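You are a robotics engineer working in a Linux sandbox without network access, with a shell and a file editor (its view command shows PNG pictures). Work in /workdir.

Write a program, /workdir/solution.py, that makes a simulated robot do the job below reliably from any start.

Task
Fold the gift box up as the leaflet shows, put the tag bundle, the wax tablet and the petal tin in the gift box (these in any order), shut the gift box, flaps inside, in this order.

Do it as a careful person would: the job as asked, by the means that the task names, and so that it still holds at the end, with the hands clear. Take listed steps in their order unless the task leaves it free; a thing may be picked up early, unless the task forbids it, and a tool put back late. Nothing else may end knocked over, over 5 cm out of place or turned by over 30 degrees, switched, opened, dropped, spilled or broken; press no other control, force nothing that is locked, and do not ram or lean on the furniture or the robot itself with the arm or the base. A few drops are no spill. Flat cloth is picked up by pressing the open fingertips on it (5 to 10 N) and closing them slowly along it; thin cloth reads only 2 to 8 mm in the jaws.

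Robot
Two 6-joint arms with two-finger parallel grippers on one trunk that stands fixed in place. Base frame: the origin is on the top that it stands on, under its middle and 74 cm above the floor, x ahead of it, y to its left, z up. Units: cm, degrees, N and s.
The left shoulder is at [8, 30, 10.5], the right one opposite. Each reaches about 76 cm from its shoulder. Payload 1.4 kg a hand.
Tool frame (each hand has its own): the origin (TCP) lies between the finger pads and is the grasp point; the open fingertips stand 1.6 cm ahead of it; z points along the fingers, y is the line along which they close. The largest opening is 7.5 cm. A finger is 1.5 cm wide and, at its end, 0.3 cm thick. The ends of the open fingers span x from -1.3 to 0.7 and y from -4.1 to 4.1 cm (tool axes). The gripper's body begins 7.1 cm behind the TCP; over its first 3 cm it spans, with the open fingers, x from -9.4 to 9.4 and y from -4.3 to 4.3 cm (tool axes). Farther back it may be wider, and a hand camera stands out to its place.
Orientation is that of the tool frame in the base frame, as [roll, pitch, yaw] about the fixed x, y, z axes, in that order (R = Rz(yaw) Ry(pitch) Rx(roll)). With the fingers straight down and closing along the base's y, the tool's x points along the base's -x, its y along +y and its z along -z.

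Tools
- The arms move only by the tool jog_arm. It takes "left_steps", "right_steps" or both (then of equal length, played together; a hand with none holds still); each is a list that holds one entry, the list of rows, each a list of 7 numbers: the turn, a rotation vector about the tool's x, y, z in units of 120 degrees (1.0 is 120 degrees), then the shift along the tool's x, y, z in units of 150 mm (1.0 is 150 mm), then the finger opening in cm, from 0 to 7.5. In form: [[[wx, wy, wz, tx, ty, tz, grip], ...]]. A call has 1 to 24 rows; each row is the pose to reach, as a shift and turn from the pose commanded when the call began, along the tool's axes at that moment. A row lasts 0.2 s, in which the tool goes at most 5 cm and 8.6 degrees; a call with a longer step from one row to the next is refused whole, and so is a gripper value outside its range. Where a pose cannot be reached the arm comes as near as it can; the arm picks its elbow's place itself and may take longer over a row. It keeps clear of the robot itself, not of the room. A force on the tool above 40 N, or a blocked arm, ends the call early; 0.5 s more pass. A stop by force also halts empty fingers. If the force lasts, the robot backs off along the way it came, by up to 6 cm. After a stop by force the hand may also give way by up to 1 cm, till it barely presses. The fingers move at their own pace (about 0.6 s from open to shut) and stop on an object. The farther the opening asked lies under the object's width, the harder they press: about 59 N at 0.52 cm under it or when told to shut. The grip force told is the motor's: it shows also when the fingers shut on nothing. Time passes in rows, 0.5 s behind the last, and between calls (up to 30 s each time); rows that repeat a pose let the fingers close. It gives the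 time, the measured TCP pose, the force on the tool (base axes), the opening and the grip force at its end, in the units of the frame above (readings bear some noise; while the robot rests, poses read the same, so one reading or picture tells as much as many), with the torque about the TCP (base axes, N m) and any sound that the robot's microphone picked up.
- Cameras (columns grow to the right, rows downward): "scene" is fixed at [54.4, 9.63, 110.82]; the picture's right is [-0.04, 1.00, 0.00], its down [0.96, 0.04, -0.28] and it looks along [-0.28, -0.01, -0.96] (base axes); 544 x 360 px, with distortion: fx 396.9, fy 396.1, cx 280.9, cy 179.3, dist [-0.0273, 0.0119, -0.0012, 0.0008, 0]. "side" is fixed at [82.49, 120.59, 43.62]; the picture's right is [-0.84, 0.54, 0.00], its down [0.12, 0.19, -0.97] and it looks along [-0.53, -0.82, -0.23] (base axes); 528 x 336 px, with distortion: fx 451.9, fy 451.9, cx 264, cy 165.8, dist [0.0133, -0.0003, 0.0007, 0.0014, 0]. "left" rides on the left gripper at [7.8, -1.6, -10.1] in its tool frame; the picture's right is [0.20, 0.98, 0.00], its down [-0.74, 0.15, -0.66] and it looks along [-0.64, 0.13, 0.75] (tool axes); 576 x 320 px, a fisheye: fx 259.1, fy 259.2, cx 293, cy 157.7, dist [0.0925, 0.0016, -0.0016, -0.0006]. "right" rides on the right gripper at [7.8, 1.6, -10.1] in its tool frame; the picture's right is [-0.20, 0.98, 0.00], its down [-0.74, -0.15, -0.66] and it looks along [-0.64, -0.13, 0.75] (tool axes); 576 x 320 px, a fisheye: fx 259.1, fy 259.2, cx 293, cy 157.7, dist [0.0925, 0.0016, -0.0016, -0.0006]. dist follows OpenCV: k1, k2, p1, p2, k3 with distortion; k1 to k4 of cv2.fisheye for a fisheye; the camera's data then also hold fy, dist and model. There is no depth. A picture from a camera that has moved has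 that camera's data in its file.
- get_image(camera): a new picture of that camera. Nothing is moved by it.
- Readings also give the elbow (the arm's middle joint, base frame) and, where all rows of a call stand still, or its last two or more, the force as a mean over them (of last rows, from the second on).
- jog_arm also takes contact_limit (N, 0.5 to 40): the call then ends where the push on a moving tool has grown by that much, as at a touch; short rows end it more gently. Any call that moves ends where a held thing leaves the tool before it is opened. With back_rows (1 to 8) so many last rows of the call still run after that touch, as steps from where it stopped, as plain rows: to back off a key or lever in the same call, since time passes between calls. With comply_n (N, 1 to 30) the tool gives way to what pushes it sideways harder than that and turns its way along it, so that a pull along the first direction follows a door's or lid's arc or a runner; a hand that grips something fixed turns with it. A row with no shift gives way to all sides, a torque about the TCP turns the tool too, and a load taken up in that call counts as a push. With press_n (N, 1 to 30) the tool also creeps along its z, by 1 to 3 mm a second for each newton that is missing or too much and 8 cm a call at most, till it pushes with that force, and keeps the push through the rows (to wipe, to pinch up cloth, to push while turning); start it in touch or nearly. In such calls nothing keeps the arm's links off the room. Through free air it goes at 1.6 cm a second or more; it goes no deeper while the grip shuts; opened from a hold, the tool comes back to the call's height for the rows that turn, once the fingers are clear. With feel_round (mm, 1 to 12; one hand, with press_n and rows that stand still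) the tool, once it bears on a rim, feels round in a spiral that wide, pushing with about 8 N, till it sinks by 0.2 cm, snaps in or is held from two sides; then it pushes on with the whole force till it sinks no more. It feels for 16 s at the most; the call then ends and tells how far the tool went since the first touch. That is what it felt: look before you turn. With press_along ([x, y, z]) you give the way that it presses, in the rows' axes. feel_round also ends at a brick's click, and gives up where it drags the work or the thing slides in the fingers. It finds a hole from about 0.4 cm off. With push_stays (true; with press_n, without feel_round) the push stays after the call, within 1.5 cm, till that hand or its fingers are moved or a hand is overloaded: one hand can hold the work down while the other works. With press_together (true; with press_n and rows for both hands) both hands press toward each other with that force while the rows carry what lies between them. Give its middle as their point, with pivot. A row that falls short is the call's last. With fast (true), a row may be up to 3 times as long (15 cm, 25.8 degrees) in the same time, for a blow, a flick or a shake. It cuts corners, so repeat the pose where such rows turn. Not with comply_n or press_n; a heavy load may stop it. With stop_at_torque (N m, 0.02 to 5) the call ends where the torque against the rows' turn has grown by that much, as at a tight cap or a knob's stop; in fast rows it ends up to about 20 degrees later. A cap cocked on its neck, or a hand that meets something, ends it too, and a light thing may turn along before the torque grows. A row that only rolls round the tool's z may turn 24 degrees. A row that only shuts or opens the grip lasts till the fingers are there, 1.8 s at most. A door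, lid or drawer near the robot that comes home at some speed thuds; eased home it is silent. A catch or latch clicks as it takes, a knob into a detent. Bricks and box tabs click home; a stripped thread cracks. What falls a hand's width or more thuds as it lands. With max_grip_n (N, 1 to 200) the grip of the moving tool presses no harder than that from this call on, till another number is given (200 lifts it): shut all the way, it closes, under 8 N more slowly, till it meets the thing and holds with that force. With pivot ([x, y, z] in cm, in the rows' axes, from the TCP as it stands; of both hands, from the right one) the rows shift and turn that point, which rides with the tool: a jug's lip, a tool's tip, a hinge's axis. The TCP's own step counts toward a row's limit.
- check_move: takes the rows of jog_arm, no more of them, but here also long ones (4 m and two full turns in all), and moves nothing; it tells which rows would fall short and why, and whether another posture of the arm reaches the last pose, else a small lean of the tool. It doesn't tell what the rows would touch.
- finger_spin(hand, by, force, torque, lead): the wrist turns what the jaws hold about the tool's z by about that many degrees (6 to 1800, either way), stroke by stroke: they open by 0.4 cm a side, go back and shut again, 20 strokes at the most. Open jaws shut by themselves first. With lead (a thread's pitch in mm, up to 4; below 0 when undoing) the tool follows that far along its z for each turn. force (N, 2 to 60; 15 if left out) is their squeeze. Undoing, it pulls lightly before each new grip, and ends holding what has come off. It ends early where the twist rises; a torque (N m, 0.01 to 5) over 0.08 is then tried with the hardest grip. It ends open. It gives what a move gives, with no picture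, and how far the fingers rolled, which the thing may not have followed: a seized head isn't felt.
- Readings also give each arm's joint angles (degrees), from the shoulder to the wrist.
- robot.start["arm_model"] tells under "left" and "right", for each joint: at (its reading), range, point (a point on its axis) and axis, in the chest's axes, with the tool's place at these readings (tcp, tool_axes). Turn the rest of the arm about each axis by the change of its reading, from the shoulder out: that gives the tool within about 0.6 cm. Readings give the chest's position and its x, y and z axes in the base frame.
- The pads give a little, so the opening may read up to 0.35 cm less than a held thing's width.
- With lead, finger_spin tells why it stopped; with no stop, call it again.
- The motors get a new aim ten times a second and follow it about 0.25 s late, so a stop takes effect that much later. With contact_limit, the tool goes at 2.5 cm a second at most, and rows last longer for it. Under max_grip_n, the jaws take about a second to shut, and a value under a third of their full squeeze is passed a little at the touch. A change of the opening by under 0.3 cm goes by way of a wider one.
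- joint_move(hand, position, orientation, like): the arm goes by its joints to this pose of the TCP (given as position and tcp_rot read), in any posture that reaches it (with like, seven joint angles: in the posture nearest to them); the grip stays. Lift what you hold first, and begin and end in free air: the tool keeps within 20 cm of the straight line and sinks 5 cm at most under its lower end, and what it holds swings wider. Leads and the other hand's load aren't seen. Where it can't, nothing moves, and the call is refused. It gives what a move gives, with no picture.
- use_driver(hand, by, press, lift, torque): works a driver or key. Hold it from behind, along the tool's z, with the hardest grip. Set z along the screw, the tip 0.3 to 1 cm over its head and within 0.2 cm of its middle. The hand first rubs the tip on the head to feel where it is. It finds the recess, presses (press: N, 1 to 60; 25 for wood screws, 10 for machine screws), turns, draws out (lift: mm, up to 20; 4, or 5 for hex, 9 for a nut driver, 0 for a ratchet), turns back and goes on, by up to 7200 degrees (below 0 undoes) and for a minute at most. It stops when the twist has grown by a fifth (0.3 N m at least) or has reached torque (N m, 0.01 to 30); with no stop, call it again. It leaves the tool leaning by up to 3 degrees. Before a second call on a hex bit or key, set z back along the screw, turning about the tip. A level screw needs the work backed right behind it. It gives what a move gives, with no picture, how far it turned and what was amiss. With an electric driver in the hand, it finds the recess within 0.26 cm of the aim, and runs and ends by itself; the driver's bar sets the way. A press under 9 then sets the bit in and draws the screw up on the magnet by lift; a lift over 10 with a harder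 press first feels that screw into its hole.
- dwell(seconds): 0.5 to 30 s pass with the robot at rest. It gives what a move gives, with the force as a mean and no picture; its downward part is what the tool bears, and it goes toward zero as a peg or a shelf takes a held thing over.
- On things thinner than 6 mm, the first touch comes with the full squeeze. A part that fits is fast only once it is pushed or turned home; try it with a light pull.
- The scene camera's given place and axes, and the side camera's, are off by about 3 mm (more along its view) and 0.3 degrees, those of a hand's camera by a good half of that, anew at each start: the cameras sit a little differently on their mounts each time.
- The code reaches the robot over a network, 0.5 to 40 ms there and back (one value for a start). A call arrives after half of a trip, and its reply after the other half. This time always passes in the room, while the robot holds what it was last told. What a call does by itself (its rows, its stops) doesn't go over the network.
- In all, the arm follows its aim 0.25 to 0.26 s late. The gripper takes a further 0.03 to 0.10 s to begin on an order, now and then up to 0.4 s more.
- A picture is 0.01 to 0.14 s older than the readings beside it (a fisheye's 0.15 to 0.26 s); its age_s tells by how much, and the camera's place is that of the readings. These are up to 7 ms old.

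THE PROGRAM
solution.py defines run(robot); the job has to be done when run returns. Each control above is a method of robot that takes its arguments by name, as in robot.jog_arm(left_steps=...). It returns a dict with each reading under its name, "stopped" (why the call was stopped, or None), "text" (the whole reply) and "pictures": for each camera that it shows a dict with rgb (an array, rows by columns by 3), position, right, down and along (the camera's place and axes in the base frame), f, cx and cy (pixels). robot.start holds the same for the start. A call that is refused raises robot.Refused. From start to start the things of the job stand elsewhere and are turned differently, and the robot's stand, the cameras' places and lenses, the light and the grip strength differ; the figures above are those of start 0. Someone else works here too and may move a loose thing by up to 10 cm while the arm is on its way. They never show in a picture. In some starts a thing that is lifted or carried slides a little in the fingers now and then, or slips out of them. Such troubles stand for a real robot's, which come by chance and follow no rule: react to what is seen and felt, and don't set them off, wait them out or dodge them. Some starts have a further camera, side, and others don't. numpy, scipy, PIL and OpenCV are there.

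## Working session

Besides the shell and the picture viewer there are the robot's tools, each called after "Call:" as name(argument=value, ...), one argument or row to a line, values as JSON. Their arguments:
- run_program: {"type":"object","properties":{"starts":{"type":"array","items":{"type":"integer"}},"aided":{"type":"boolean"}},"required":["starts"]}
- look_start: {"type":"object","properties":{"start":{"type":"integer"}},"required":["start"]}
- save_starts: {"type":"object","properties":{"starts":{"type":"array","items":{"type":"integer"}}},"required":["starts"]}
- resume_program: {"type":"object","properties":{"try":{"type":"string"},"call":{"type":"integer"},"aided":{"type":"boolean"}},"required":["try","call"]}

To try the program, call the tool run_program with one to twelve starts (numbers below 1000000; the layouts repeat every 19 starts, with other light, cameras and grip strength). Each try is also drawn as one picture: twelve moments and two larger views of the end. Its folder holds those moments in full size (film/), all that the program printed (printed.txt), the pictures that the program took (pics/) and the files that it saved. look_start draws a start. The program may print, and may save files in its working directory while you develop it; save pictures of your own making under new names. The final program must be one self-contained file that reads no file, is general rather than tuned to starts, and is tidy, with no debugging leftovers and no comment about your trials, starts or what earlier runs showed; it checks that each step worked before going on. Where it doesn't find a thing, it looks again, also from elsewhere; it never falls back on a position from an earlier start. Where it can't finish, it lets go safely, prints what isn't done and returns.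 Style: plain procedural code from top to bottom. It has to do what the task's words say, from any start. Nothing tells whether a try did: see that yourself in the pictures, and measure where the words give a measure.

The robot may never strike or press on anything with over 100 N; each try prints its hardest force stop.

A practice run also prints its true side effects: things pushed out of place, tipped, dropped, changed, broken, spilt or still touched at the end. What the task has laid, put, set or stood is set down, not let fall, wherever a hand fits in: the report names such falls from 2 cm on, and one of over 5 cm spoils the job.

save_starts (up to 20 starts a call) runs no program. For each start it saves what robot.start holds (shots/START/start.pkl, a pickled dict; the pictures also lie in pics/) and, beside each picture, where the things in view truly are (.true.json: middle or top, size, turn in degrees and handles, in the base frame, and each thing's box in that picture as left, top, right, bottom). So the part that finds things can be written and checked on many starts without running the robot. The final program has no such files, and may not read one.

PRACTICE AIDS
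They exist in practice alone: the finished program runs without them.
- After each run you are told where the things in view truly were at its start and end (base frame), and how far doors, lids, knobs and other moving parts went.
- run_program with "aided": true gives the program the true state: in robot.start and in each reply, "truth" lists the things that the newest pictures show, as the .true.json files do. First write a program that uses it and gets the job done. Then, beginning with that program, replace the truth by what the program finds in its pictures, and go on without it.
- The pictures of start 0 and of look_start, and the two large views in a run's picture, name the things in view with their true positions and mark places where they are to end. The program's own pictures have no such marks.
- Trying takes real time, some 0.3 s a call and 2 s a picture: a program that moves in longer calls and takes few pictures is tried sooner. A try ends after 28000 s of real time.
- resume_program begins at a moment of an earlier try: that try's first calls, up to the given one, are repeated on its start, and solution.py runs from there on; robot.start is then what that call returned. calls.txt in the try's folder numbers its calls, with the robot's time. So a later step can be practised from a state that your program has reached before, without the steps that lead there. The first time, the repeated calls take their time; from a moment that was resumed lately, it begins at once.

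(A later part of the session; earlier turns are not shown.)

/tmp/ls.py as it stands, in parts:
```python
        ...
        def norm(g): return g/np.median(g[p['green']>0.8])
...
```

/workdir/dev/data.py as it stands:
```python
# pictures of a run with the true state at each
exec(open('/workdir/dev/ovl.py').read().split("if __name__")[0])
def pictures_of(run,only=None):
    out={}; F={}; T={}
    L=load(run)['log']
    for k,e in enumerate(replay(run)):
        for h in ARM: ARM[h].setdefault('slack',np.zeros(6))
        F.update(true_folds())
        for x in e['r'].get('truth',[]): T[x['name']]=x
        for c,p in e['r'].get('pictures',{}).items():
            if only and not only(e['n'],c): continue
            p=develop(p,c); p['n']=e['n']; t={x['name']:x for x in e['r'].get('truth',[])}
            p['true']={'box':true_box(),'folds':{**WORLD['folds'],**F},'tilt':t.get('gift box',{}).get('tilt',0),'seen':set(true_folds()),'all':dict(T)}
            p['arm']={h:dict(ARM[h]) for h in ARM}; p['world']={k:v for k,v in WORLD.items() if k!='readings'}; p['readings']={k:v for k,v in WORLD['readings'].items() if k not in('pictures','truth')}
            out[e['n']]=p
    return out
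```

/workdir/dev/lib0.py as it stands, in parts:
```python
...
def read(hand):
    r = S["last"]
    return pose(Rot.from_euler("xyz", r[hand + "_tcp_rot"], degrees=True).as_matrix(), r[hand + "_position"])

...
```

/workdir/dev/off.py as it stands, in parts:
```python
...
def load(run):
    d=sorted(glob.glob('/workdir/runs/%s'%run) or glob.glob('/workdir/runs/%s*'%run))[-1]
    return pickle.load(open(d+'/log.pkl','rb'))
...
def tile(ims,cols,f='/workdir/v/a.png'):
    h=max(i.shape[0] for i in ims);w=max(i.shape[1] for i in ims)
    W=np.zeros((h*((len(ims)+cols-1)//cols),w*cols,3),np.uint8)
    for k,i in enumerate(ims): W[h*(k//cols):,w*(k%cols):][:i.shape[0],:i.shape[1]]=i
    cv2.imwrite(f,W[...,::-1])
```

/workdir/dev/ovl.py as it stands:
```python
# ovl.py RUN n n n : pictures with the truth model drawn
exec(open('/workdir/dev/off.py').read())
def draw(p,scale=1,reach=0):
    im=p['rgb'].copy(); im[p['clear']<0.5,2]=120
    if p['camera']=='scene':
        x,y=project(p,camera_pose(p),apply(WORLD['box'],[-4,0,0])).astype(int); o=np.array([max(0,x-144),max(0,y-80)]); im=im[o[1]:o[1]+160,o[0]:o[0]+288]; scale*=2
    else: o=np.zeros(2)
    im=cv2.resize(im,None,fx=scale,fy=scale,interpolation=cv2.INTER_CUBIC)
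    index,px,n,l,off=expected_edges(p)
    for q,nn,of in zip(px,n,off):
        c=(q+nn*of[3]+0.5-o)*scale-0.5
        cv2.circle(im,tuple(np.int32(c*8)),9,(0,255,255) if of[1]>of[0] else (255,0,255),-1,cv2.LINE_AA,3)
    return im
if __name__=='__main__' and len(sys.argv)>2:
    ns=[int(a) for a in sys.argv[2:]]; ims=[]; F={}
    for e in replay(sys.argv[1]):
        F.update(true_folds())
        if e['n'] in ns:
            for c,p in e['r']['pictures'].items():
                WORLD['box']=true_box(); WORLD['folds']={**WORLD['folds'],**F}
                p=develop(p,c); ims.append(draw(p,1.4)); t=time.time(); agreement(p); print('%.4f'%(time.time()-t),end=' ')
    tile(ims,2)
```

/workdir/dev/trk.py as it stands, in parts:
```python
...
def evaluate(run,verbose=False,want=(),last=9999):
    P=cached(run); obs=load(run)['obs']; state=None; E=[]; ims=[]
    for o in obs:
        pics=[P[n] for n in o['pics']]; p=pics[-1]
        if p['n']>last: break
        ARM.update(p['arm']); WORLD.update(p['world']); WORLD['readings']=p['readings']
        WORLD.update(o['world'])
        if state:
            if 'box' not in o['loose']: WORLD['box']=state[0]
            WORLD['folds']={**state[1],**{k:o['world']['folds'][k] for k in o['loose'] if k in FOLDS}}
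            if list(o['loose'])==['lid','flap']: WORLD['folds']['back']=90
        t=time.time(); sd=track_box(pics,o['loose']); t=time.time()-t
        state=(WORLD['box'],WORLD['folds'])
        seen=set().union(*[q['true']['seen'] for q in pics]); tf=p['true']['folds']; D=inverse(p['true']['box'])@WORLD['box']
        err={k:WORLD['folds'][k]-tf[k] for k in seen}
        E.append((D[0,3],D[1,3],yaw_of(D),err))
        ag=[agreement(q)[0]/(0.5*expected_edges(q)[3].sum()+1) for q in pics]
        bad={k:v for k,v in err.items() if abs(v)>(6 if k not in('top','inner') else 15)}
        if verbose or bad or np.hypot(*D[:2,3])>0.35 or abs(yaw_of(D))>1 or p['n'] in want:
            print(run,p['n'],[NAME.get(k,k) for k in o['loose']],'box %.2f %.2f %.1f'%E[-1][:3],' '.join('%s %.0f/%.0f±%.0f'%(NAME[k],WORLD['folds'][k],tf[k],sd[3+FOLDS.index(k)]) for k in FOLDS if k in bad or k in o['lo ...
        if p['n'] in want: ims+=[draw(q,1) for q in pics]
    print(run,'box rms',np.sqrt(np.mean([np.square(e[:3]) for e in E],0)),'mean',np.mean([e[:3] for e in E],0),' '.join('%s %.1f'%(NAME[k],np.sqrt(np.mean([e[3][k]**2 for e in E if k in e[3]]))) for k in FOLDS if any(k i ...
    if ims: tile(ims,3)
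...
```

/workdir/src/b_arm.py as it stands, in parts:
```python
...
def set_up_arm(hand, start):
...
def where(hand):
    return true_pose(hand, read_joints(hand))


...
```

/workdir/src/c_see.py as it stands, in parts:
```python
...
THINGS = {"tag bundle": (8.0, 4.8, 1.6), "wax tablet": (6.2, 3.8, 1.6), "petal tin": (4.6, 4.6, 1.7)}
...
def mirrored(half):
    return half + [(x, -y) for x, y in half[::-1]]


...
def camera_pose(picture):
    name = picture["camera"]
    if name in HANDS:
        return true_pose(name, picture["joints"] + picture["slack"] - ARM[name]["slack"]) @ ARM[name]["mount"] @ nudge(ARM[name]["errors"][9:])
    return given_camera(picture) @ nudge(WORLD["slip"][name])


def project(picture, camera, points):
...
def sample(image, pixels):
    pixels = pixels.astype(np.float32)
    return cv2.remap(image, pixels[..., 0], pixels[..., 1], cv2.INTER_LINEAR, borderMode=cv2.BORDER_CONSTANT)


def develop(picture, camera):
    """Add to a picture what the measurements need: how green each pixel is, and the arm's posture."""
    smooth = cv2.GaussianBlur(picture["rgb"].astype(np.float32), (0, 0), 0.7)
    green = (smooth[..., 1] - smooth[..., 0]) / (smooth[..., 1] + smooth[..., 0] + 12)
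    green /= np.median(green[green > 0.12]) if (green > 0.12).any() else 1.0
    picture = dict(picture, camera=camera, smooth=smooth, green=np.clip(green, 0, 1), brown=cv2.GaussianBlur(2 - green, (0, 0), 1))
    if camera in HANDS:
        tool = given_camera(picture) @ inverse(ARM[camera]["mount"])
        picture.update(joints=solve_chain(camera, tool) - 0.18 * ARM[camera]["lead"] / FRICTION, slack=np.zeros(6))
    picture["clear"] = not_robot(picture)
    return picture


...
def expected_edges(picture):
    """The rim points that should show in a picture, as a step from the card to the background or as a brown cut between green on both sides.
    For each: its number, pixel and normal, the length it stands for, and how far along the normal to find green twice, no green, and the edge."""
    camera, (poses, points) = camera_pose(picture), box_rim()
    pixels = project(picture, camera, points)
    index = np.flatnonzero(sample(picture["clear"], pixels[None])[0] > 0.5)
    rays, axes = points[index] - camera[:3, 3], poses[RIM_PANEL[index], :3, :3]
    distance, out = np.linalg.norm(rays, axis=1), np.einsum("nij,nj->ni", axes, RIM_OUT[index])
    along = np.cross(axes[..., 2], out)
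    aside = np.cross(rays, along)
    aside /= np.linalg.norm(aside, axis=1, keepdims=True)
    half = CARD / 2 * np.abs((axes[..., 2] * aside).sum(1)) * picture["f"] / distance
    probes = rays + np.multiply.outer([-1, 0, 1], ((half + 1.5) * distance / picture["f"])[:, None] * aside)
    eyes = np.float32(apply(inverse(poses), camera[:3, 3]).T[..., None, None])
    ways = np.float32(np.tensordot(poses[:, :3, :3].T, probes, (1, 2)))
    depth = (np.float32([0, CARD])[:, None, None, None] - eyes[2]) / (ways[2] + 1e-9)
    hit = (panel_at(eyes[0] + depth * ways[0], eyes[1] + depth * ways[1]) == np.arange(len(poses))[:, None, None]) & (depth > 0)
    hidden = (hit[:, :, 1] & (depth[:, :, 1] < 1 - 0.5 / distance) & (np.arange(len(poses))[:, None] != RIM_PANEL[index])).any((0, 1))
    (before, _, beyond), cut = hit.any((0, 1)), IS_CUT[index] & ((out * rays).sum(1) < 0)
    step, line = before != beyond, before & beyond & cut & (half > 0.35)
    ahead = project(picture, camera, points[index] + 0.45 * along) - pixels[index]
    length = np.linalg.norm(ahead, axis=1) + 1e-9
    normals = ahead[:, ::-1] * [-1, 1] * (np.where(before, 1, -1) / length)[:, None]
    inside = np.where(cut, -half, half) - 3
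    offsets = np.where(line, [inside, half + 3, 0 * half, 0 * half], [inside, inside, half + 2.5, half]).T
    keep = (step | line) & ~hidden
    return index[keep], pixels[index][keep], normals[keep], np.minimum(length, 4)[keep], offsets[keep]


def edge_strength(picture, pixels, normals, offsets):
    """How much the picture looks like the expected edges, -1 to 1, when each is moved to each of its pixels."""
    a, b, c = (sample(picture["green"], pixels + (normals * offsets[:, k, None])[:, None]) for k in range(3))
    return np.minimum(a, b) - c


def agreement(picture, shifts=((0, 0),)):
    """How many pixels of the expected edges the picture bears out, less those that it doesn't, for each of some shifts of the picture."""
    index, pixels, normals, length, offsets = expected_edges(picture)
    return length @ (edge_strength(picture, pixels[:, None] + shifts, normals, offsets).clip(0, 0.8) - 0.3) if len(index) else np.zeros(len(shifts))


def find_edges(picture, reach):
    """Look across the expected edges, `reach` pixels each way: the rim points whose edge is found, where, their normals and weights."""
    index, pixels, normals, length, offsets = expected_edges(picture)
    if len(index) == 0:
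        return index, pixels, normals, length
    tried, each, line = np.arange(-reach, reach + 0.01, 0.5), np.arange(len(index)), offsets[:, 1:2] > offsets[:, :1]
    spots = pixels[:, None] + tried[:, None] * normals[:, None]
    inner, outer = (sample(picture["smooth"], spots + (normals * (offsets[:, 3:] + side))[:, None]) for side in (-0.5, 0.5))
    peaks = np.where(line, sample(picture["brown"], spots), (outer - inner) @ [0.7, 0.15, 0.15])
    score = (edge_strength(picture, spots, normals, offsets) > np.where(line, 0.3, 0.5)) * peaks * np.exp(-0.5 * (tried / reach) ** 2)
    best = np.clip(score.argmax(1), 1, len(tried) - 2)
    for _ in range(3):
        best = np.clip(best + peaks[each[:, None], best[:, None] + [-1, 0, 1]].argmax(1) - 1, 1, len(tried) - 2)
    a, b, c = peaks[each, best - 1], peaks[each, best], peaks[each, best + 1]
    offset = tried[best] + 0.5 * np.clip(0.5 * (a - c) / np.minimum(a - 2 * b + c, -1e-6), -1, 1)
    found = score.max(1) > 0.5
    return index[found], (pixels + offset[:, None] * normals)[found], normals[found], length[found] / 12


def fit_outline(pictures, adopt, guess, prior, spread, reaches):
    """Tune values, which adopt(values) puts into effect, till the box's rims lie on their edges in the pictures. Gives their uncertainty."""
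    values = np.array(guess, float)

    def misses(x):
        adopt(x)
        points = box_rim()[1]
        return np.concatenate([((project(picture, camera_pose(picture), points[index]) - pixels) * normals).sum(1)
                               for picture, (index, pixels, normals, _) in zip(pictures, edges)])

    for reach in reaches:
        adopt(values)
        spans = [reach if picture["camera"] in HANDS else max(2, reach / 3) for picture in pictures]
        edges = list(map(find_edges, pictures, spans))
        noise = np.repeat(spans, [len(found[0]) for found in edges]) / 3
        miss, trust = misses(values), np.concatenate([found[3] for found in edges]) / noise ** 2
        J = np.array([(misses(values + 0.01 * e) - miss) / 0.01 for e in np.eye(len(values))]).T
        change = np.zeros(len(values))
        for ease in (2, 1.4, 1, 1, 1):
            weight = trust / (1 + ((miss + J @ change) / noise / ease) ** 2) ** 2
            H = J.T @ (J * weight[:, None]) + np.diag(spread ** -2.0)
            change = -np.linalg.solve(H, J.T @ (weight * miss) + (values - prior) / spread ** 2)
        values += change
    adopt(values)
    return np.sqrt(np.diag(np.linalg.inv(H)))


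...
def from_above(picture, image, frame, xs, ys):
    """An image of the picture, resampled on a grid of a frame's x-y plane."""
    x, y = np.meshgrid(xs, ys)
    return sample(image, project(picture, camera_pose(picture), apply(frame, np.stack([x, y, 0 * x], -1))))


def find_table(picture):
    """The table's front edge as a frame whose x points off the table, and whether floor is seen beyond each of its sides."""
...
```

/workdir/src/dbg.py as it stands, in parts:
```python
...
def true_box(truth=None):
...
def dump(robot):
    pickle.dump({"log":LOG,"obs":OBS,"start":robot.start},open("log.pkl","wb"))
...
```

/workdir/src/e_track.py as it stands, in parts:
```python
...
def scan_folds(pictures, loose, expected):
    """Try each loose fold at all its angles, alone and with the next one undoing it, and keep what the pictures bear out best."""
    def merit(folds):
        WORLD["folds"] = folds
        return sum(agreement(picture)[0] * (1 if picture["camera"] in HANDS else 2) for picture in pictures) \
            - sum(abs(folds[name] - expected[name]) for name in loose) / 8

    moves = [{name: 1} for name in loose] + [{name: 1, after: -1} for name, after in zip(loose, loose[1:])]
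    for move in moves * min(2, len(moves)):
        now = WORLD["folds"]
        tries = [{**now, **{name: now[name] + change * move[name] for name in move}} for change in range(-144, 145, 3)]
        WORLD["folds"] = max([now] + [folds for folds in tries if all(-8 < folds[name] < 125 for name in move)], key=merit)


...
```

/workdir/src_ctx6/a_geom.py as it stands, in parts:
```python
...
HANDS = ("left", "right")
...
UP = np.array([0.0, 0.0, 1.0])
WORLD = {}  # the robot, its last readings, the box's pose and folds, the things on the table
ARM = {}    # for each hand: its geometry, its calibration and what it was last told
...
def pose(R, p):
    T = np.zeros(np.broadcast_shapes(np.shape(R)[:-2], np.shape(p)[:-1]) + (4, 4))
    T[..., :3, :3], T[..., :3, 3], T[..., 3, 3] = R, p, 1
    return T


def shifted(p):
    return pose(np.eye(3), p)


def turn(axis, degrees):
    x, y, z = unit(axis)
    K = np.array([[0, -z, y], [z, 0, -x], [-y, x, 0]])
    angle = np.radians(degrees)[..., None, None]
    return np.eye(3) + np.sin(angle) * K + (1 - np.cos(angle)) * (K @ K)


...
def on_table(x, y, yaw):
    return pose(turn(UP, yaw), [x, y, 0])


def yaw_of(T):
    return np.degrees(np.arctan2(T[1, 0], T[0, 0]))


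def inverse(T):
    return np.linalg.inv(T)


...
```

```bash
cd /workdir && python3 - <<'E'
s=open('src/c_see.py').read()
a=s.index('    green = (smooth[..., 1] - smooth[..., 0]) /'); b=s.index('    if camera in HANDS:\n        tool')
s=s[:a]+'''    excess = np.maximum(smooth[..., 1] - smooth[..., 0], 0)
    green = excess / (smooth[..., 1] + smooth[..., 0] + 12)
    green /= np.median(green[green > 0.12]) if (green > 0.12).any() else 1.0
    picture = dict(picture, camera=camera, smooth=smooth, green=np.minimum(green, 1), excess=np.log(excess + 3))
'''+s[b:]
a=s.index('    inside = np.where(cut, -half, half) - 3'); b=s.index('def fit_outline')
s=s[:a]+'''    inside = np.where(cut, -half, half) - 3
    offsets = np.where(line, [-half - 4, half + 4, 0 * half, 0 * half], [inside, inside, half + 2.5, half]).T
    index, pixels, normals, length, offsets = (part[(step | line) & ~hidden] for part in (index, pixels[index], normals, length, offsets))
    crowding = np.maximum(0, 1 - cdist(pixels, pixels) / 6) @ length / 6
    return index, pixels, normals, length / np.maximum(crowding, 1), offsets


def edge_strength(picture, spots, normals, offsets):
    """How much the picture looks like the expected edges, 0 to 1, when each is moved to each of its spots."""
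    both = np.dstack([picture["green"] / 0.7, picture["excess"] / 0.4])
    a, b, c = (sample(both, spots + (normals * offsets[:, k, None])[:, None]) for k in range(3))
    step, line = np.moveaxis(np.minimum(a, b) - c, 2, 0)
    return np.where(offsets[:, 1:2] > offsets[:, :1], line, step).clip(0, 1)


def agreement(picture):
    """How many pixels of the expected edges the picture bears out, and how many there are."""
    index, pixels, normals, length, offsets = expected_edges(picture)
    spots = pixels[:, None] + np.array([[-1], [0], [1]]) * normals[:, None] * (2 if picture["camera"] in HANDS else 0.5)
    return np.array([length @ edge_strength(picture, spots, normals, offsets).max(1) if len(index) else 0, length.sum()])


def find_edges(picture, reach):
    """Look across the expected edges, `reach` pixels each way: the rim points whose edge is found, where, their normals and weights."""
    index, pixels, normals, length, offsets = expected_edges(picture)
    if len(index) == 0:
        return index, pixels, normals, length
    tried, each, line = np.arange(-reach, reach + 0.01, 0.5), np.arange(len(index)), offsets[:, 1:2] > offsets[:, :1]
    spots = pixels[:, None] + tried[:, None] * normals[:, None]
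    inner, outer = (sample(picture["smooth"], spots + (normals * np.where(line, side * (offsets[:, 1:2] - 3), offsets[:, 3:] + side))[:, None])
                    for side in (-0.5, 0.5))
    peaks = np.where(line, 200 + (inner + outer) @ [1, -1, 0], (outer - inner) @ [0.7, 0.15, 0.15])
    score = (edge_strength(picture, spots, normals, offsets) > 0.7) * peaks * np.exp(-0.5 * (tried / reach) ** 2)
    best = np.clip(score.argmax(1), 1, len(tried) - 2)
    for _ in range(6):
        best = np.clip(best + peaks[each[:, None], best[:, None] + [-1, 0, 1]].argmax(1) - 1, 1, len(tried) - 2)
    a, b, c = peaks[each, best - 1], peaks[each, best], peaks[each, best + 1]
    offset = tried[best] + 0.5 * np.clip(0.5 * (a - c) / np.minimum(a - 2 * b + c, -1e-6), -1, 1)
    found = score.max(1) > 2
    return index[found], (pixels + offset[:, None] * normals)[found], normals[found], length[found] / 12


'''+s[b:]
s=s.replace('''green=np.minimum(green, 1), excess=np.log(excess + 3))''','''green=np.minimum(green, 1),
                   cues=np.dstack([np.minimum(green, 1) / 0.7, np.log(excess + 3) / 0.4]))''')
s=s.replace('''    both = np.dstack([picture["green"] / 0.7, picture["excess"] / 0.4])
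    a, b, c = (sample(both,''','''    a, b, c = (sample(picture["cues"],''')
open('src/c_see.py','w').write(s)
s=open('src/e_track.py').read()
s=s.replace('agreement(picture)[0] * (1','agreement(picture) @ [1, -0.4] * (1').replace('range(-144, 145, 3)','range(-140, 141, 3)')
open('src/e_track.py','w').write(s)
s=open('dev/trk.py').read()
s=s.replace("agreement(q)[0]/(0.5*expected_edges(q)[3].sum()+1)","agreement(q)[0]/(agreement(q)[1]+1)")
s=s.replace("if verbose or bad or","new={k for k in bad if k not in old}; old=set(bad)\n        if verbose or new or").replace("state=None;","state=None; old=set();")
open('dev/trk.py','w').write(s)
E
cat > dev/trkall.sh <<'E'
cd /workdir; export OMP_NUM_THREADS=1 OPENBLAS_NUM_THREADS=1
printf '%s\n' "$@" | xargs -P2 -I{} sh -c 'python3 dev/trk.py {} > /tmp/trk_{}.txt 2>&1'
for r in "$@"; do cut -c1-190 /tmp/trk_$r.txt; done
E
chmod +x dev/trkall.sh; dev/trkall.sh 039 040 042 045 044_start0 044_start2 044_start3 044_start5
```

```text
039 324 ['FW', 'WT', 'IW'] box 0.13 0.09 0.3 FW 89/89±1 WT 66/81±5 IW 101/98±30 FE+ 81/90±3 ag [0.99 0.92 0.97] tilt 0 3.2s
039 447 ['wax tablet'] box 0.03 0.10 0.1 FE+ 79/90±1 ag [0.8  0.94] tilt 0 0.2s
039 471 ['petal tin'] box -0.00 -0.13 -0.3 FE+ 82/90±3 ag [0.99 0.93] tilt 0 0.2s
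039 498 ['BW', 'LID'] box -19.74 -0.43 13.1 BW 115/26±3 LID 47/1±5 FE+ 82/90±4 ag [0.2  0.33 0.18] tilt 0 1.8s
039 box rms [3.73 0.15 2.49] mean [-0.66  0.03  0.47] FW 0.8 WT 11.4 IW 2.7 BW 17.8 LID 9.4 FLAP 1.4 S+ 1.2 FE+ 7.6 BE+ 0.6 W+ 1.9 S- 1.2 FE- 5.0 BE- 0.8 W- 1.1
040 417 [] box 0.40 0.17 -0.1  ag [0.83] tilt 0 0.2s
040 503 ['BW', 'LID'] box -0.78 -0.04 -0.7 FW 80/90±3 BW 88/52±3 LID 59/54±4 FLAP 70/12±3 ag [0.67 0.75 0.54] tilt 0 2.1s
040 box rms [0.23 0.14 0.35] mean [-0.02  0.11 -0.14] FW 2.5 WT 0.4 IW 0.5 BW 10.0 LID 1.4 FLAP 16.2 S+ 1.0 FE+ 0.1 BE+ 0.9 W+ 1.8 S- 1.1 FE- 0.2 BE- 1.2 W- 1.5
042 499 ['LID', 'FLAP'] box -1.69 -0.12 -0.7 BW 94/86±3 LID 75/85±3 FLAP 88/91±30 BE- 83/89±4 ag [0.51 0.53] tilt 0 1.1s
042 508 ['BW', 'LID'] box -1.80 -0.03 -0.9 BW 127/87±4 LID 44/92±6 ag [0.43 0.81 0.63] tilt 0 1.9s
042 box rms [1.43 0.09 0.81] mean [-1.21 -0.08 -0.8 ] FW 0.0 WT 1.3 IW 1.2 BW 23.7 LID 27.8 FLAP 2.1 S+ 0.1 FE+ 0.3 BE+ 4.7 W+ 2.6 S- 1.5 FE- 0.1 BE- 6.1 W- 1.3
045 253 ['FW', 'WT', 'IW'] box 0.36 -0.09 -0.5 FW 88/89±2 WT 56/80±10 IW 51/99±9 FE+ 82/90±3 FE- 82/90±2 ag [0.96 0.83 0.95] tilt 0 3.1s
045 283 ['W+'] box 0.16 0.09 0.1 WT 60/76±3 IW 52/102±4 FE+ 82/90±3 W+ 3/2±1 FE- 82/90±3 ag [0.87 0.9  0.94] tilt 0 0.7s
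045 299 ['W+'] box 0.19 0.13 0.1 WT 61/76±4 IW 53/102±4 FE+ 83/90±3 W+ 3/0±1 FE- 82/90±3 ag [0.86 0.79 0.94] tilt 0 0.7s
045 315 ['W+'] box 0.18 0.11 0.2 WT 61/76±3 IW 53/102±4 FE+ 83/90±3 W+ 2/0±1 FE- 82/90±3 ag [0.89 0.85 0.93] tilt 0 0.7s
045 333 ['W+'] box 0.19 0.01 -0.1 WT 60/76±3 IW 53/102±4 FE+ 83/90±3 W+ 2/0±2 FE- 83/90±3 ag [0.14 0.88 0.94] tilt 0 0.7s
045 box rms [0.19 0.1  0.35] mean [ 0.17  0.02 -0.12] FW 3.1 WT 17.1 IW 47.7 BW 1.2 LID 1.5 FLAP 0.1 S+ 2.6 FE+ 6.5 BE+ 0.9 W+ 1.6 S- 1.4 FE- 7.1 BE- 0.6 W- 0.2
044_start0 108 [] box 0.32 0.12 -1.0  ag [1.   0.98] tilt 0 0.3s
044_start0 127 [] box 0.35 0.09 0.1  ag [0.92 0.93] tilt 0 0.3s
044_start0 174 [] box 0.36 -0.01 -0.6  ag [0.96 0.98] tilt 0 0.3s
044_start0 235 ['FW', 'WT', 'IW'] box 0.21 0.32 0.7 FW 54/53±1 WT 56/56±9 IW 27/26±9 ag [0.94 0.93 0.91] tilt 0 3.3s
044_start0 239 [] box 0.32 0.16 0.2  ag [0.98 0.92] tilt 0 0.3s
044_start0 280 ['FW', 'WT', 'IW'] box -25.01 -2.49 72.8 FW 96/37±2 WT 76/18±19 IW 101/85±19 BE+ 84/64±2 ag [0.42 0.46 0.01] tilt 35 2.8s
044_start0 285 [] box -17.26 5.06 70.3 FW 96/53±4 WT 76/27±4 IW 101/85±4 FE+ 82/89±4 BE+ 84/64±4 ag [0.08 0.08] tilt 25 0.3s
044_start0 295 [] box 21.11 -1.62 -33.1 FW 96/52±4 WT 76/24±4 IW 101/49±4 BE+ 84/65±4 ag [0.   0.05] tilt 21 0.3s
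044_start0 box rms [ 7.4   1.18 21.3 ] mean [-0.65  0.12  4.28] FW 17.0 WT 19.6 IW 13.0 BW 0.9 LID 0.6 FLAP 0.7 S+ 1.9 FE+ 1.9 BE+ 6.9 W+ 0.4 S- 1.0 FE- 2.1 BE- 0.5 W- 0.6
044_start2 181 ['BE-'] box 0.36 -2.08 -0.9 BE- 50/-1±11 ag [0.55 0.42 0.35] tilt 0 0.6s
044_start2 187 [] box 0.07 -0.60 -1.7 BE- 50/-1±4 ag [0.85 0.92] tilt 0 0.3s
044_start2 box rms [0.17 0.45 0.54] mean [ 0.09 -0.18 -0.3 ] FW 0.3 WT 0.3 IW 0.3 BW 0.8 LID 0.4 FLAP 0.5 S+ 2.2 FE+ 2.5 BE+ 0.8 W+ 0.4 S- 1.4 FE- 1.2 BE- 14.9 W- 0.9
044_start3 93 ['S-'] box 0.18 -0.31 -0.5 S- 49/45±1 ag [0.99 0.99 0.99] tilt 0 0.6s
044_start3 97 [] box 0.03 -0.38 -0.3  ag [0.96 0.99] tilt 0 0.3s
044_start3 112 [] box 0.10 -0.36 -0.2  ag [0.94 0.99] tilt 0 0.3s
044_start3 127 [] box 0.04 -0.37 -0.2  ag [0.86 0.99] tilt 0 0.3s
044_start3 box rms [0.15 0.25 0.26] mean [ 0.11 -0.23 -0.19] FW 0.4 WT 0.2 IW 0.2 BW 0.6 LID 0.3 S+ 1.1 FE+ 0.8 BE+ 0.5 W+ 0.5 S- 1.5 FE- 0.3 BE- 0.8 W- 0.2
044_start5 200 ['BE-'] box 0.24 -0.29 -0.5 BE- -0/-1±1 ag [0.99 0.97 0.95] tilt 0 0.6s
044_start5 box rms [0.19 0.13 0.32] mean [ 0.17 -0.08 -0.23] FW 0.4 WT 0.1 IW 0.2 BW 0.6 LID 0.3 FLAP 0.5 S+ 1.0 FE+ 1.2 BE+ 0.8 W+ 0.2 S- 0.8 FE- 1.0 BE- 0.8 W- 0.3
```

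```bash
cd /workdir && grep -h "heard" runs/03[89]*/printed.txt runs/04*/printed.txt | cut -c1-100 | head -20; cat > /tmp/it.py <<'E'
exec(open('/workdir/dev/data.py').read())
rows={n:[] for n in THINGS}
xs=np.arange(-6,6,0.125); ys=np.arange(-4.5,4.5,0.125)
for s in range(19):
    st=pickle.load(open('shots/%d/start.pkl'%s,'rb'))
    WORLD.update(readings=dict(st),slip={"scene":np.zeros(6),"side":np.zeros(6)})
    for h in HANDS: set_up_arm(h,st)
    T={}
    for f in glob.glob('shots/%d/pics/*.true.json'%s):
        j=json.load(open(f)); j=j['things'] if isinstance(j,dict) and 'things' in j else j
        T.update({x['name']:x for x in j})
    p=develop(st['pictures']['scene'],'scene')
    for n in THINGS:
        rows[n].append(from_above(p,p['rgb'],shifted(1.6*UP)@on_table(*T[n]['centre'][:2],T[n]['yaw']+90),xs,ys) if n in T else np.zeros((72,96,3),np.uint8))
A=np.vstack([np.hstack(r) for r in rows.values()])
rows={n:[] for n in THINGS}
xs=np.arange(-6,6,1/19); ys=np.arange(-4.5,4.5,1/19)
for run in ['038','040','044_start2','044_start5','044_start3']:
    for n,p in pictures_of(run,lambda n,c:c in HANDS and (n<50 or run=='040')).items():
        ARM.update(p['arm']); T=p['true']['all']
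        for m in THINGS:
            if m in T:
                F=shifted(1.6*UP)@on_table(*T[m]['centre'][:2],T[m]['yaw']+90); C=camera_pose(p); d=F[:3,3]-C[:3,3]
                if from_above(p,p['clear'],F,xs/3,ys/3).mean()>0.9: rows[m].append((np.linalg.norm(d)**3/-d[2],from_above(p,p['rgb'],F,xs,ys)))
B=[np.hstack([r[1] for r in sorted(rows[m],key=lambda r:r[0])[:8]]) for m in THINGS]
tile([A[:171],A[171:]]+B,1); cv2.imwrite('v/a.png',np.vstack([A]+[np.pad(b,((0,0),(0,A.shape[1]-b.shape[1]),(0,0))) for b in B])[...,::-1])
E
python3 /tmp/it.py
```

```text
   [302] heard: click, click
   [243] heard: click, click
```

View /workdir/v/a.png

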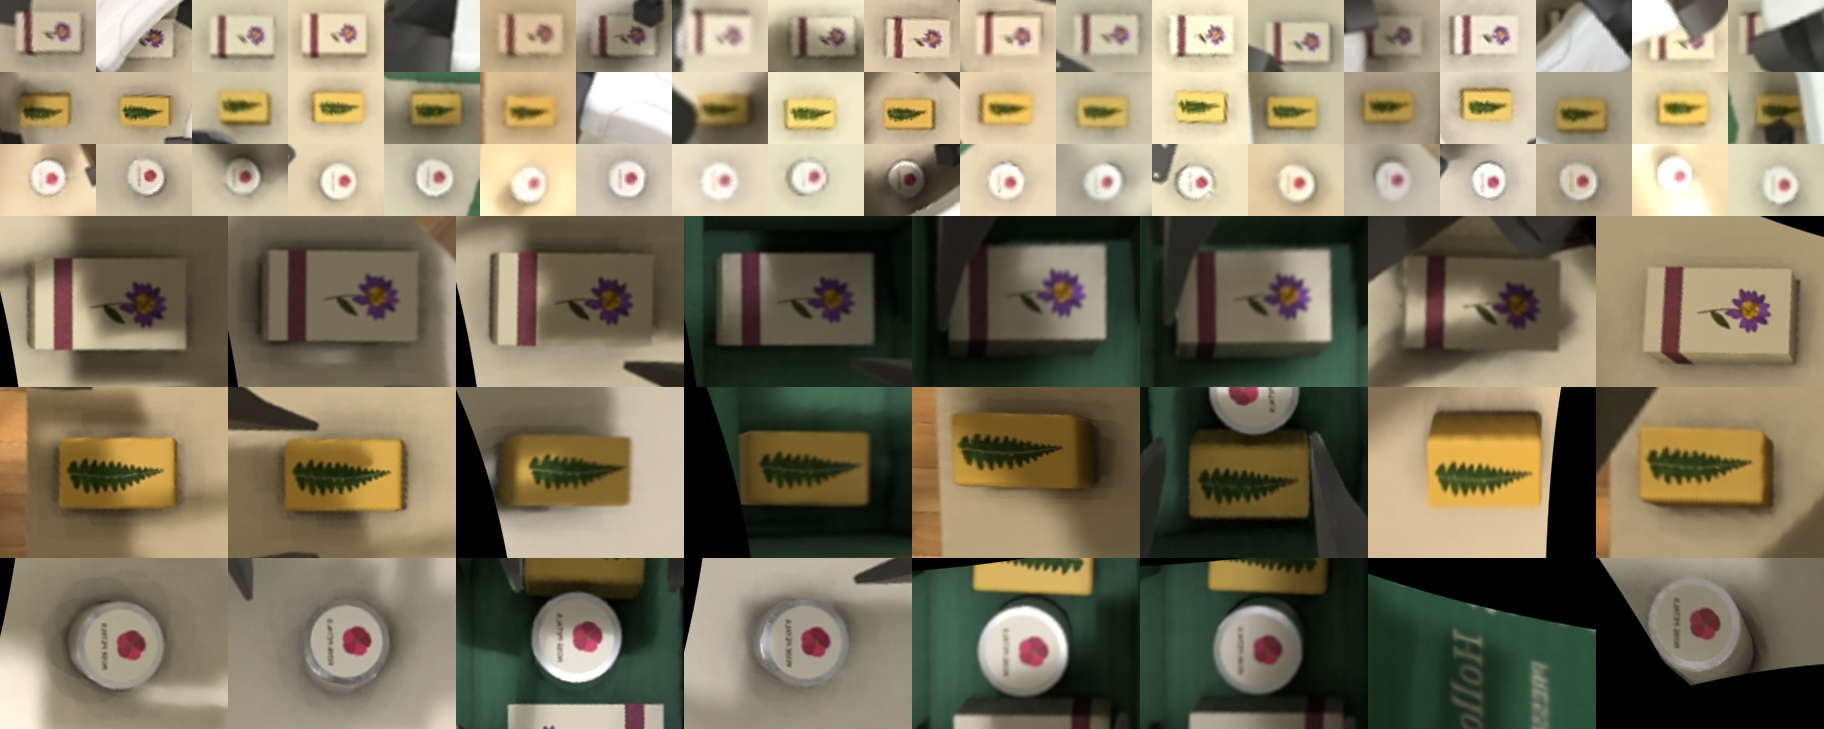

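```bash
cd /workdir && cat >> src/e_track.py <<'E'


# ---------------------------------------------------------------- finding the things

def oval(x, y, a, b):
    return [x, y] + turn(UP, np.arange(0, 360, 15))[:, :2, 0] * [a, b]


# What the things look like from above: patches of colour, the whole top first.
LOOKS = {"tag bundle": [((215, 200, 172), mirrored([(4, 2.4), (-4, 2.4)])), ((130, 52, 70), mirrored([(-1.85, 2.4), (-2.8, 2.4)])),
                        ((100, 55, 125), oval(1.85, 0.05, 1.15, 1.1)), ((190, 140, 55), oval(1.85, 0.05, 0.45, 0.45)),
                        ((70, 80, 40), oval(0.3, 0.55, 0.5, 0.25))],
         "wax tablet": [((220, 172, 68), mirrored([(3.1, 1.9), (-3.1, 1.9)])), ((65, 80, 30), mirrored([(2.4, 0), (-1.6, 0.8), (-2.6, 0.5)]))],
         "petal tin": [((215, 212, 205), oval(0, 0, 2.3, 2.3)), ((240, 230, 210), oval(0, 0, 1.9, 1.9)), ((200, 60, 80), oval(0.7, 0, 0.85, 0.85)),
                       ((175, 160, 145), oval(-0.75, 0, 0.2, 1.4))]}
TABLE_COLOUR, CARD_COLOUR = (185, 170, 142), (45, 85, 55)


def tints(rgb):
    """Two tints and the brightness, such that light and colour cast only add a constant."""
    return np.float32(np.log(cv2.GaussianBlur(rgb, (0, 0), 1) + 8) @ [[1, 0, 0.15], [-1, -1, 0.3], [0, 1, 0.05]])


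def likeness(name, ground, yaw):
    """A thing from above at four pixels a cm, and a mask of it with a little of the ground."""
    image, mask = np.full((176, 176, 3), ground, np.float32), np.zeros((176, 176), np.float32)
    for colour, outline in LOOKS[name]:
        corners = [np.int32(np.round(16 * np.array(outline) @ turn(UP, -yaw)[:2, :2] + 87.5))]
        cv2.fillPoly(image, corners, colour)
        cv2.polylines(cv2.fillPoly(mask, corners, 1), corners, True, 1, 20)
    image, mask = (cv2.resize(each, (44, 44), interpolation=cv2.INTER_AREA) for each in (image, mask))
    return tints(image), np.uint8(mask > 0.5)


def find_thing(picture, name, middle, radius):
    """The best match for a thing's top near a place: its score, up to 1, and the thing's pose."""
    frame, grid = shifted([*middle[:2], THINGS[name][2]]), np.arange(-radius - 5.375, radius + 5.4, 0.25)
    above = tints(from_above(picture, picture["smooth"], frame, grid, grid))
    above += np.random.default_rng(0).normal(0, 0.02, above.shape)
    places = middle[:2] + np.stack(np.meshgrid(grid[:-43], grid[:-43]), -1) + 5.375
    is_on_table = (places - WORLD["table"][:2, 3]) @ WORLD["table"][:2, 0] < 3

    def match(ground, yaw):
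        image, mask = likeness(name, ground, yaw)
        _, score, _, (i, j) = cv2.minMaxLoc(cv2.matchTemplate(above, image, cv2.TM_CCOEFF_NORMED, mask=mask), np.uint8(is_on_table))
        return score, ground, yaw, *places[j, i]

    _, ground, yaw, *_ = max(match(ground, yaw) for ground in (TABLE_COLOUR, CARD_COLOUR) for yaw in range(0, 360, 15))
    score, _, yaw, x, y = max(match(ground, yaw + change) for change in range(-10, 11, 2))
    return score, on_table(x, y, yaw)
E
cat > /tmp/it2.py <<'E'
exec(open('/workdir/dev/data.py').read())
R={}
def test(p,T,label,rad):
    for m in THINGS:
        if m not in T: continue
        F=on_table(*T[m]['centre'][:2],T[m]['yaw']+90); C=camera_pose(p); d=F[:3,3]-C[:3,3]
        vis=from_above(p,p['clear'],shifted(1.6*UP)@F,np.arange(-3,3.),np.arange(-2,2.)).mean()
        if p['camera'] in HANDS and (vis<0.5 or np.linalg.norm(d)**2/-d[2]>30): continue
        t=time.time(); s,G=find_thing(p,m,F[:3,3] if rad<20 else np.array([15,0,0]),rad); t=time.time()-t
        D=inverse(F)@G; R.setdefault((label,m),[]).append([s,D[0,3],D[1,3],yaw_of(D),vis,t,p.get('n',0)])
if sys.argv[1]=='a':
  for s in range(19):
    st=pickle.load(open('shots/%d/start.pkl'%s,'rb'))
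    WORLD.update(readings=dict(st),slip={"scene":np.zeros(6),"side":np.zeros(6)})
    for h in HANDS: set_up_arm(h,st)
    T={}
    for f in glob.glob('shots/%d/pics/*.true.json'%s):
        j=json.load(open(f)); j=j['things'] if isinstance(j,dict) and 'things' in j else j
        T.update({x['name']:x for x in j})
    p=develop(st['pictures']['scene'],'scene'); p['n']=s; WORLD['box']=true_box(list(T.values())); WORLD['table']=find_table(p)[0]; test(p,T,'start',45)
else:
  for run in ['038','039','040','044_start2','044_start5']:
    for n,p in pictures_of(run,lambda n,c:n<50 or run in('039','040') and 410<n<474).items():
        ARM.update(p['arm']); WORLD.update(p['world'])
        if n>30: test(p,p['true']['all'],'hand' if p['camera'] in HANDS else 'scene',12)
for k,v in R.items():
    v=np.array(v); ok=np.hypot(v[:,1],v[:,2])<2
    print(k,'n',ok.sum(),'scores',np.sort(v[ok,0])[[0,1,2,ok.sum()//2,-1]],'mean',v[ok,1:4].mean(0),'sd',v[ok,1:4].std(0),'max',np.abs(v[ok,1:4]).max(0),'t %.1f'%v[:,5].mean(),'wrong',v[~ok][:,[0,4,6]].tolist() and v[~ok][:,[0,4,6]].ravel())
E
export OMP_NUM_THREADS=1 OPENBLAS_NUM_THREADS=1; python3 -c "import cv2;print(cv2.__version__)"; python3 /tmp/it2.py a > /tmp/a.txt 2>&1 & python3 /tmp/it2.py b; wait; cat /tmp/a.txt
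```

```text
4.12.0
('scene', 'tag bundle') n 17 scores [0.4  0.42 0.42 0.85 0.88] mean [-0.09  0.09 -1.94] sd [0.13 0.24 4.09] max [ 0.35  0.53 13.  ] t 0.5 wrong [ 0.37  0.16 32.  ]
('scene', 'wax tablet') n 13 scores [0.59 0.59 0.6  0.87 0.89] mean [-0.03  0.33  6.  ] sd [ 0.33  0.59 10.51] max [ 0.55  1.4  25.  ] t 0.5 wrong [  0.58   0.   414.     0.58   0.   435.     0.58   0.   427.     0.58   0.   437.     0.45   0.    33.  ]
('scene', 'petal tin') n 18 scores [0.64 0.65 0.81 0.85 0.89] mean [ 0.12 -0.38 20.67] sd [ 0.15  0.41 31.21] max [ 0.25  0.75 51.  ] t 0.5 wrong []
('hand', 'petal tin') n 8 scores [0.82 0.82 0.82 0.87 0.93] mean [  0.2    0.12 -26.  ] sd [ 0.44  0.13 54.51] max [  1.25   0.35 161.  ] t 0.5 wrong []
('hand', 'tag bundle') n 11 scores [0.61 0.64 0.65 0.78 0.87] mean [-0.05 -0.21 -0.36] sd [0.13 0.21 1.87] max [0.31 0.35 4.  ] t 0.5 wrong []
('hand', 'wax tablet') n 10 scores [0.39 0.4  0.72 0.82 0.89] mean [ 0.14 -0.18  2.  ] sd [ 0.49  0.49 79.92] max [  1.     1.45 178.  ] t 0.5 wrong [  0.32   0.54 465.  ]
('start', 'tag bundle') n 12 scores [0.46 0.48 0.52 0.79 0.86] mean [-0.05 -0.14 -1.08] sd [0.35 0.29 5.33] max [ 0.63  0.5  14.  ] t 3.6 wrong [ 0.45  0.    1.    0.46  0.    4.    0.44  0.94  7.    0.45  0.95 10.    0.44  0.   16.    0.43  0.   17.    0.44  0.   18.  ]
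('start', 'wax tablet') n 13 scores [0.57 0.67 0.7  0.87 0.95] mean [-0.1   0.17 -0.08] sd [ 0.59  0.33 69.64] max [  1.74   0.68 179.  ] t 3.5 wrong [ 0.39  1.    1.    0.43  0.    6.    0.44  1.    8.    0.42  1.   14.    0.45  0.9  16.    0.45  1.   17.  ]
('start', 'petal tin') n 17 scores [0.69 0.7  0.76 0.84 0.9 ] mean [-0.16 -0.   -4.47] sd [ 0.38  0.29 29.6 ] max [ 0.9   0.65 79.  ] t 3.5 wrong [0.69 1.   5.   0.69 0.89 9.  ]
```

```bash
cd /workdir && python3 - <<'E'
import json,glob
for s in range(19):
    T={}
    for f in glob.glob('shots/%d/pics/*.true.json'%s):
        j=json.load(open(f)); j=j['things'] if isinstance(j,dict) and 'things' in j else j
        T.update({x['name']:x for x in j})
    print(s,[[round(v) for v in T[n]['centre'][:2]] for n in ('tag bundle','wax tablet','petal tin')],end=' | ')
E
sed -i 's/^        D=inverse(F)@G;/        if (s<0.72 or np.hypot(*(inverse(F)@G)[:2,3])>0.7) and vis>0.5: IM.append(cv2.putText(from_above(p,p["rgb"],shifted(1.6*UP)@F,np.arange(-8,8,.1),np.arange(-8,8,.1)),"%d %.2f"%(p["n"],s),(2,14),0,0.5,(255,0,0)))\n        D=inverse(F)@G;/; s/^R={}/R={};IM=[]/' /tmp/it2.py; echo "tile(IM,10)" >> /tmp/it2.py; export OMP_NUM_THREADS=1 OPENBLAS_NUM_THREADS=1; python3 /tmp/it2.py b > /dev/null
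```

```text
0 [[13, -19], [27, -32], [31, 24]] | 1 [[24, -33], [20, -49], [11, 11]] | 2 [[22, -11], [1, -10], [18, 41]] | 3 [[37, -23], [39, -11], [2, 14]] | 4 [[15, -49], [22, -32], [16, 5]] | 5 [[1, -14], [26, -12], [25, 28]] | 6 [[24, -36], [18, -48], [18, 14]] | 7 [[2, -48], [18, -39], [17, 19]] | 8 [[21, -39], [13, -50], [22, 18]] | 9 [[7, -10], [25, -31], [24, 33]] | 10 [[13, -56], [2, -47], [22, 15]] | 11 [[15, -21], [24, -16], [22, 30]] | 12 [[47, -12], [35, -15], [-1, 21]] | 13 [[6, -45], [19, -43], [22, 9]] | 14 [[18, -40], [11, -57], [26, 16]] | 15 [[21, -16], [12, -13], [11, 45]] | 16 [[17, -38], [21, -48], [15, 11]] | 17 [[19, -43], [15, -56], [17, 12]] | 18 [[14, -48], [26, -34], [24, 15]] | 
```

View /workdir/v/a.png

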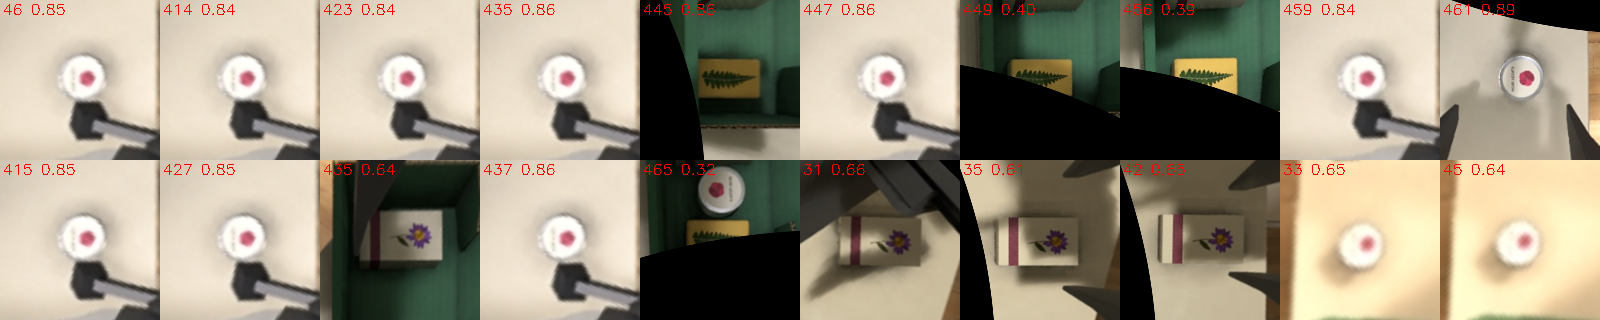

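```bash
cd /workdir && cat > /tmp/it3.py <<'E'
exec(open('/workdir/dev/data.py').read())
C=[]
def add(p,T,label):
    for m in THINGS:
        if m not in T: continue
        F=on_table(*T[m]['centre'][:2],T[m]['yaw']+90); cam=camera_pose(p); d=F[:3,3]-cam[:3,3]
        vis=from_above(p,p['clear'],shifted(1.6*UP)@F,np.arange(-3,3.),np.arange(-2,2.)).mean()
        if vis<0.75 or p['camera'] in HANDS and np.linalg.norm(d)**2/-d[2]>32: continue
        C.append((label,m,F,cam,{k:p[k] for k in p if k in('smooth','f','fy','cx','cy','dist','model','camera','n','clear')},WORLD['table']))
for s in range(19):
    st=pickle.load(open('shots/%d/start.pkl'%s,'rb'))
    WORLD.update(readings=dict(st),slip={"scene":np.zeros(6),"side":np.zeros(6)},folds={})
    for h in HANDS: set_up_arm(h,st)
    T={}
    for f in glob.glob('shots/%d/pics/*.true.json'%s):
        j=json.load(open(f)); j=j['things'] if isinstance(j,dict) and 'things' in j else j
        T.update({x['name']:x for x in j})
    p=develop(st['pictures']['scene'],'scene'); p['n']=s; WORLD['box']=true_box(list(T.values()))
    fit_outline([p],lambda x:WORLD['slip'].update(scene=x),np.zeros(6),np.zeros(6),np.r_[.3,.3,.6,.3,.3,.3],(16,9,6))
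    WORLD['table']=find_table(p)[0]; add(p,T,'start')
for run in ['038','039','040','044_start2','044_start5','044_start3','044_start0']:
    for n,p in pictures_of(run,lambda n,c:n<50 or run in('039','040') and 410<n<474).items():
        ARM.update(p['arm']); WORLD.update(p['world'])
        if n>34: add(p,p['true']['all'],'hand' if p['camera'] in HANDS else 'scene')
pickle.dump(C,open('/tmp/items.pkl','wb'))
E
cat > /tmp/it4.py <<'E'
exec(open('/workdir/dev/data.py').read())
C=pickle.load(open('/tmp/items.pkl','rb'))
def trial(glob_=False):
    global camera_pose
    R={}
    for label,m,F,cam,p,table in C:
        camera_pose=lambda p:cam; WORLD['table']=table
        s,G=find_thing(p,m,F[:3,3],3); D=inverse(F)@G; R.setdefault((label=='hand',m),[]).append([s,np.hypot(D[0,3],D[1,3]),abs(yaw_of(D))])
        if glob_ and label=='start' and p['n']%2:
            q=dict(p,smooth=p['smooth'].copy()); x,y=project(p,cam,F[:3,3]+1.6*UP).astype(int); q['smooth'][y-18:y+18,x-18:x+18]=np.median(q['smooth'][y-25:y+25,x-25:x+25],(0,1))
            s,G=find_thing(q,m,np.array([15,0,0]),60); print('false',m,'%.2f'%s,G[:2,3].round(),end='; ')
    for k,v in R.items():
        v=np.array(v); print('  ',k,len(v),'score',np.sort(v[:,0])[[0,1,2,len(v)//2]],'err',np.sort(v[:,1])[[len(v)//2,-3,-2,-1]],'yaw',np.sort(v[:,2])[[len(v)//2,-2,-1]])
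for sig,w,c in eval(sys.argv[1]):
    def tints(rgb):
        soft=np.log(cv2.GaussianBlur(rgb,(0,0),sig)+8); light=np.log(rgb.sum(2)+24)
        detail=cv2.GaussianBlur(light,(0,0),0.8)-cv2.GaussianBlur(light,(0,0),2.5)
        return np.dstack([soft[...,0]-soft[...,1],soft[...,2]-soft[...,1],w*np.tanh(detail/c)])
    print(sig,w,c); trial(len(sys.argv)>2)
E
export OMP_NUM_THREADS=1 OPENBLAS_NUM_THREADS=1; python3 /tmp/it3.py; python3 /tmp/it4.py "[(1.5,0.001,0.1),(1.5,0.06,0.1)]" > /tmp/a.txt & python3 /tmp/it4.py "[(1.5,0.1,0.05),(2.2,0.06,0.05)]"; wait; cat /tmp/a.txt
```

```text
1.5 0.1 0.05
   (False, 'tag bundle') 24 score [0.62 0.67 0.73 0.8 ] err [0.25 0.25 0.35 0.56] yaw [1. 2. 2.]
   (False, 'wax tablet') 25 score [0.86 0.86 0.88 0.89] err [0.25 0.5  0.5  0.5 ] yaw [1. 3. 4.]
   (False, 'petal tin') 33 score [0.62 0.62 0.63 0.78] err [0.25 0.35 0.35 0.5 ] yaw [11. 24. 28.]
   (True, 'petal tin') 8 score [0.83 0.83 0.83 0.86] err [0.25 0.25 0.25 0.35] yaw [17. 23. 34.]
   (True, 'tag bundle') 12 score [0.72 0.76 0.77 0.83] err [0.35 0.35 0.35 0.56] yaw [2. 4. 5.]
   (True, 'wax tablet') 8 score [0.75 0.79 0.87 0.88] err [0.5  0.5  0.56 0.75] yaw [  2.   3. 180.]
2.2 0.06 0.05
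   (False, 'tag bundle') 24 score [0.62 0.63 0.73 0.79] err [0.25 0.25 0.35 0.56] yaw [1. 2. 2.]
   (False, 'wax tablet') 25 score [0.9  0.9  0.91 0.94] err [0.25 0.5  0.56 0.56] yaw [1. 3. 4.]
   (False, 'petal tin') 33 score [0.56 0.56 0.58 0.76] err [0.25 0.35 0.35 0.5 ] yaw [11. 28. 41.]
   (True, 'petal tin') 8 score [0.78 0.8  0.82 0.83] err [0.25 0.25 0.35 0.56] yaw [21. 30. 34.]
   (True, 'tag bundle') 12 score [0.68 0.72 0.76 0.81] err [0.35 0.35 0.5  0.56] yaw [2. 4. 5.]
   (True, 'wax tablet') 8 score [0.76 0.8  0.85 0.91] err [0.56 0.56 0.75 0.75] yaw [  2. 180. 180.]
1.5 0.001 0.1
   (False, 'tag bundle') 24 score [0.64 0.69 0.75 0.84] err [0.25 0.35 0.35 0.56] yaw [1. 2. 4.]
   (False, 'wax tablet') 25 score [0.89 0.9  0.9  0.93] err [0.25 0.56 0.56 0.56] yaw [1. 3. 4.]
   (False, 'petal tin') 33 score [0.6  0.6  0.64 0.87] err [0.25 0.56 0.79 0.9 ] yaw [11. 93. 98.]
   (True, 'petal tin') 8 score [0.84 0.85 0.88 0.93] err [0.35 0.5  0.5  0.56] yaw [22. 32. 34.]
   (True, 'tag bundle') 12 score [0.79 0.8  0.82 0.89] err [0.35 0.35 0.35 0.56] yaw [2. 5. 6.]
   (True, 'wax tablet') 8 score [0.77 0.8  0.89 0.93] err [0.5  0.5  0.56 1.  ] yaw [  2.   3. 180.]
1.5 0.06 0.1
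   (False, 'tag bundle') 24 score [0.64 0.68 0.75 0.83] err [0.25 0.25 0.35 0.56] yaw [1. 2. 2.]
   (False, 'wax tablet') 25 score [0.89 0.9  0.9  0.93] err [0.25 0.5  0.56 0.56] yaw [1. 3. 4.]
   (False, 'petal tin') 33 score [0.6  0.6  0.64 0.85] err [0.25 0.5  0.56 0.56] yaw [ 8. 46. 53.]
   (True, 'petal tin') 8 score [0.84 0.84 0.87 0.9 ] err [0.25 0.35 0.35 0.5 ] yaw [17. 32. 34.]
   (True, 'tag bundle') 12 score [0.78 0.78 0.8  0.87] err [0.35 0.35 0.35 0.56] yaw [2. 4. 5.]
   (True, 'wax tablet') 8 score [0.75 0.8  0.88 0.92] err [0.5  0.5  0.56 0.75] yaw [  2.   3. 180.]
```

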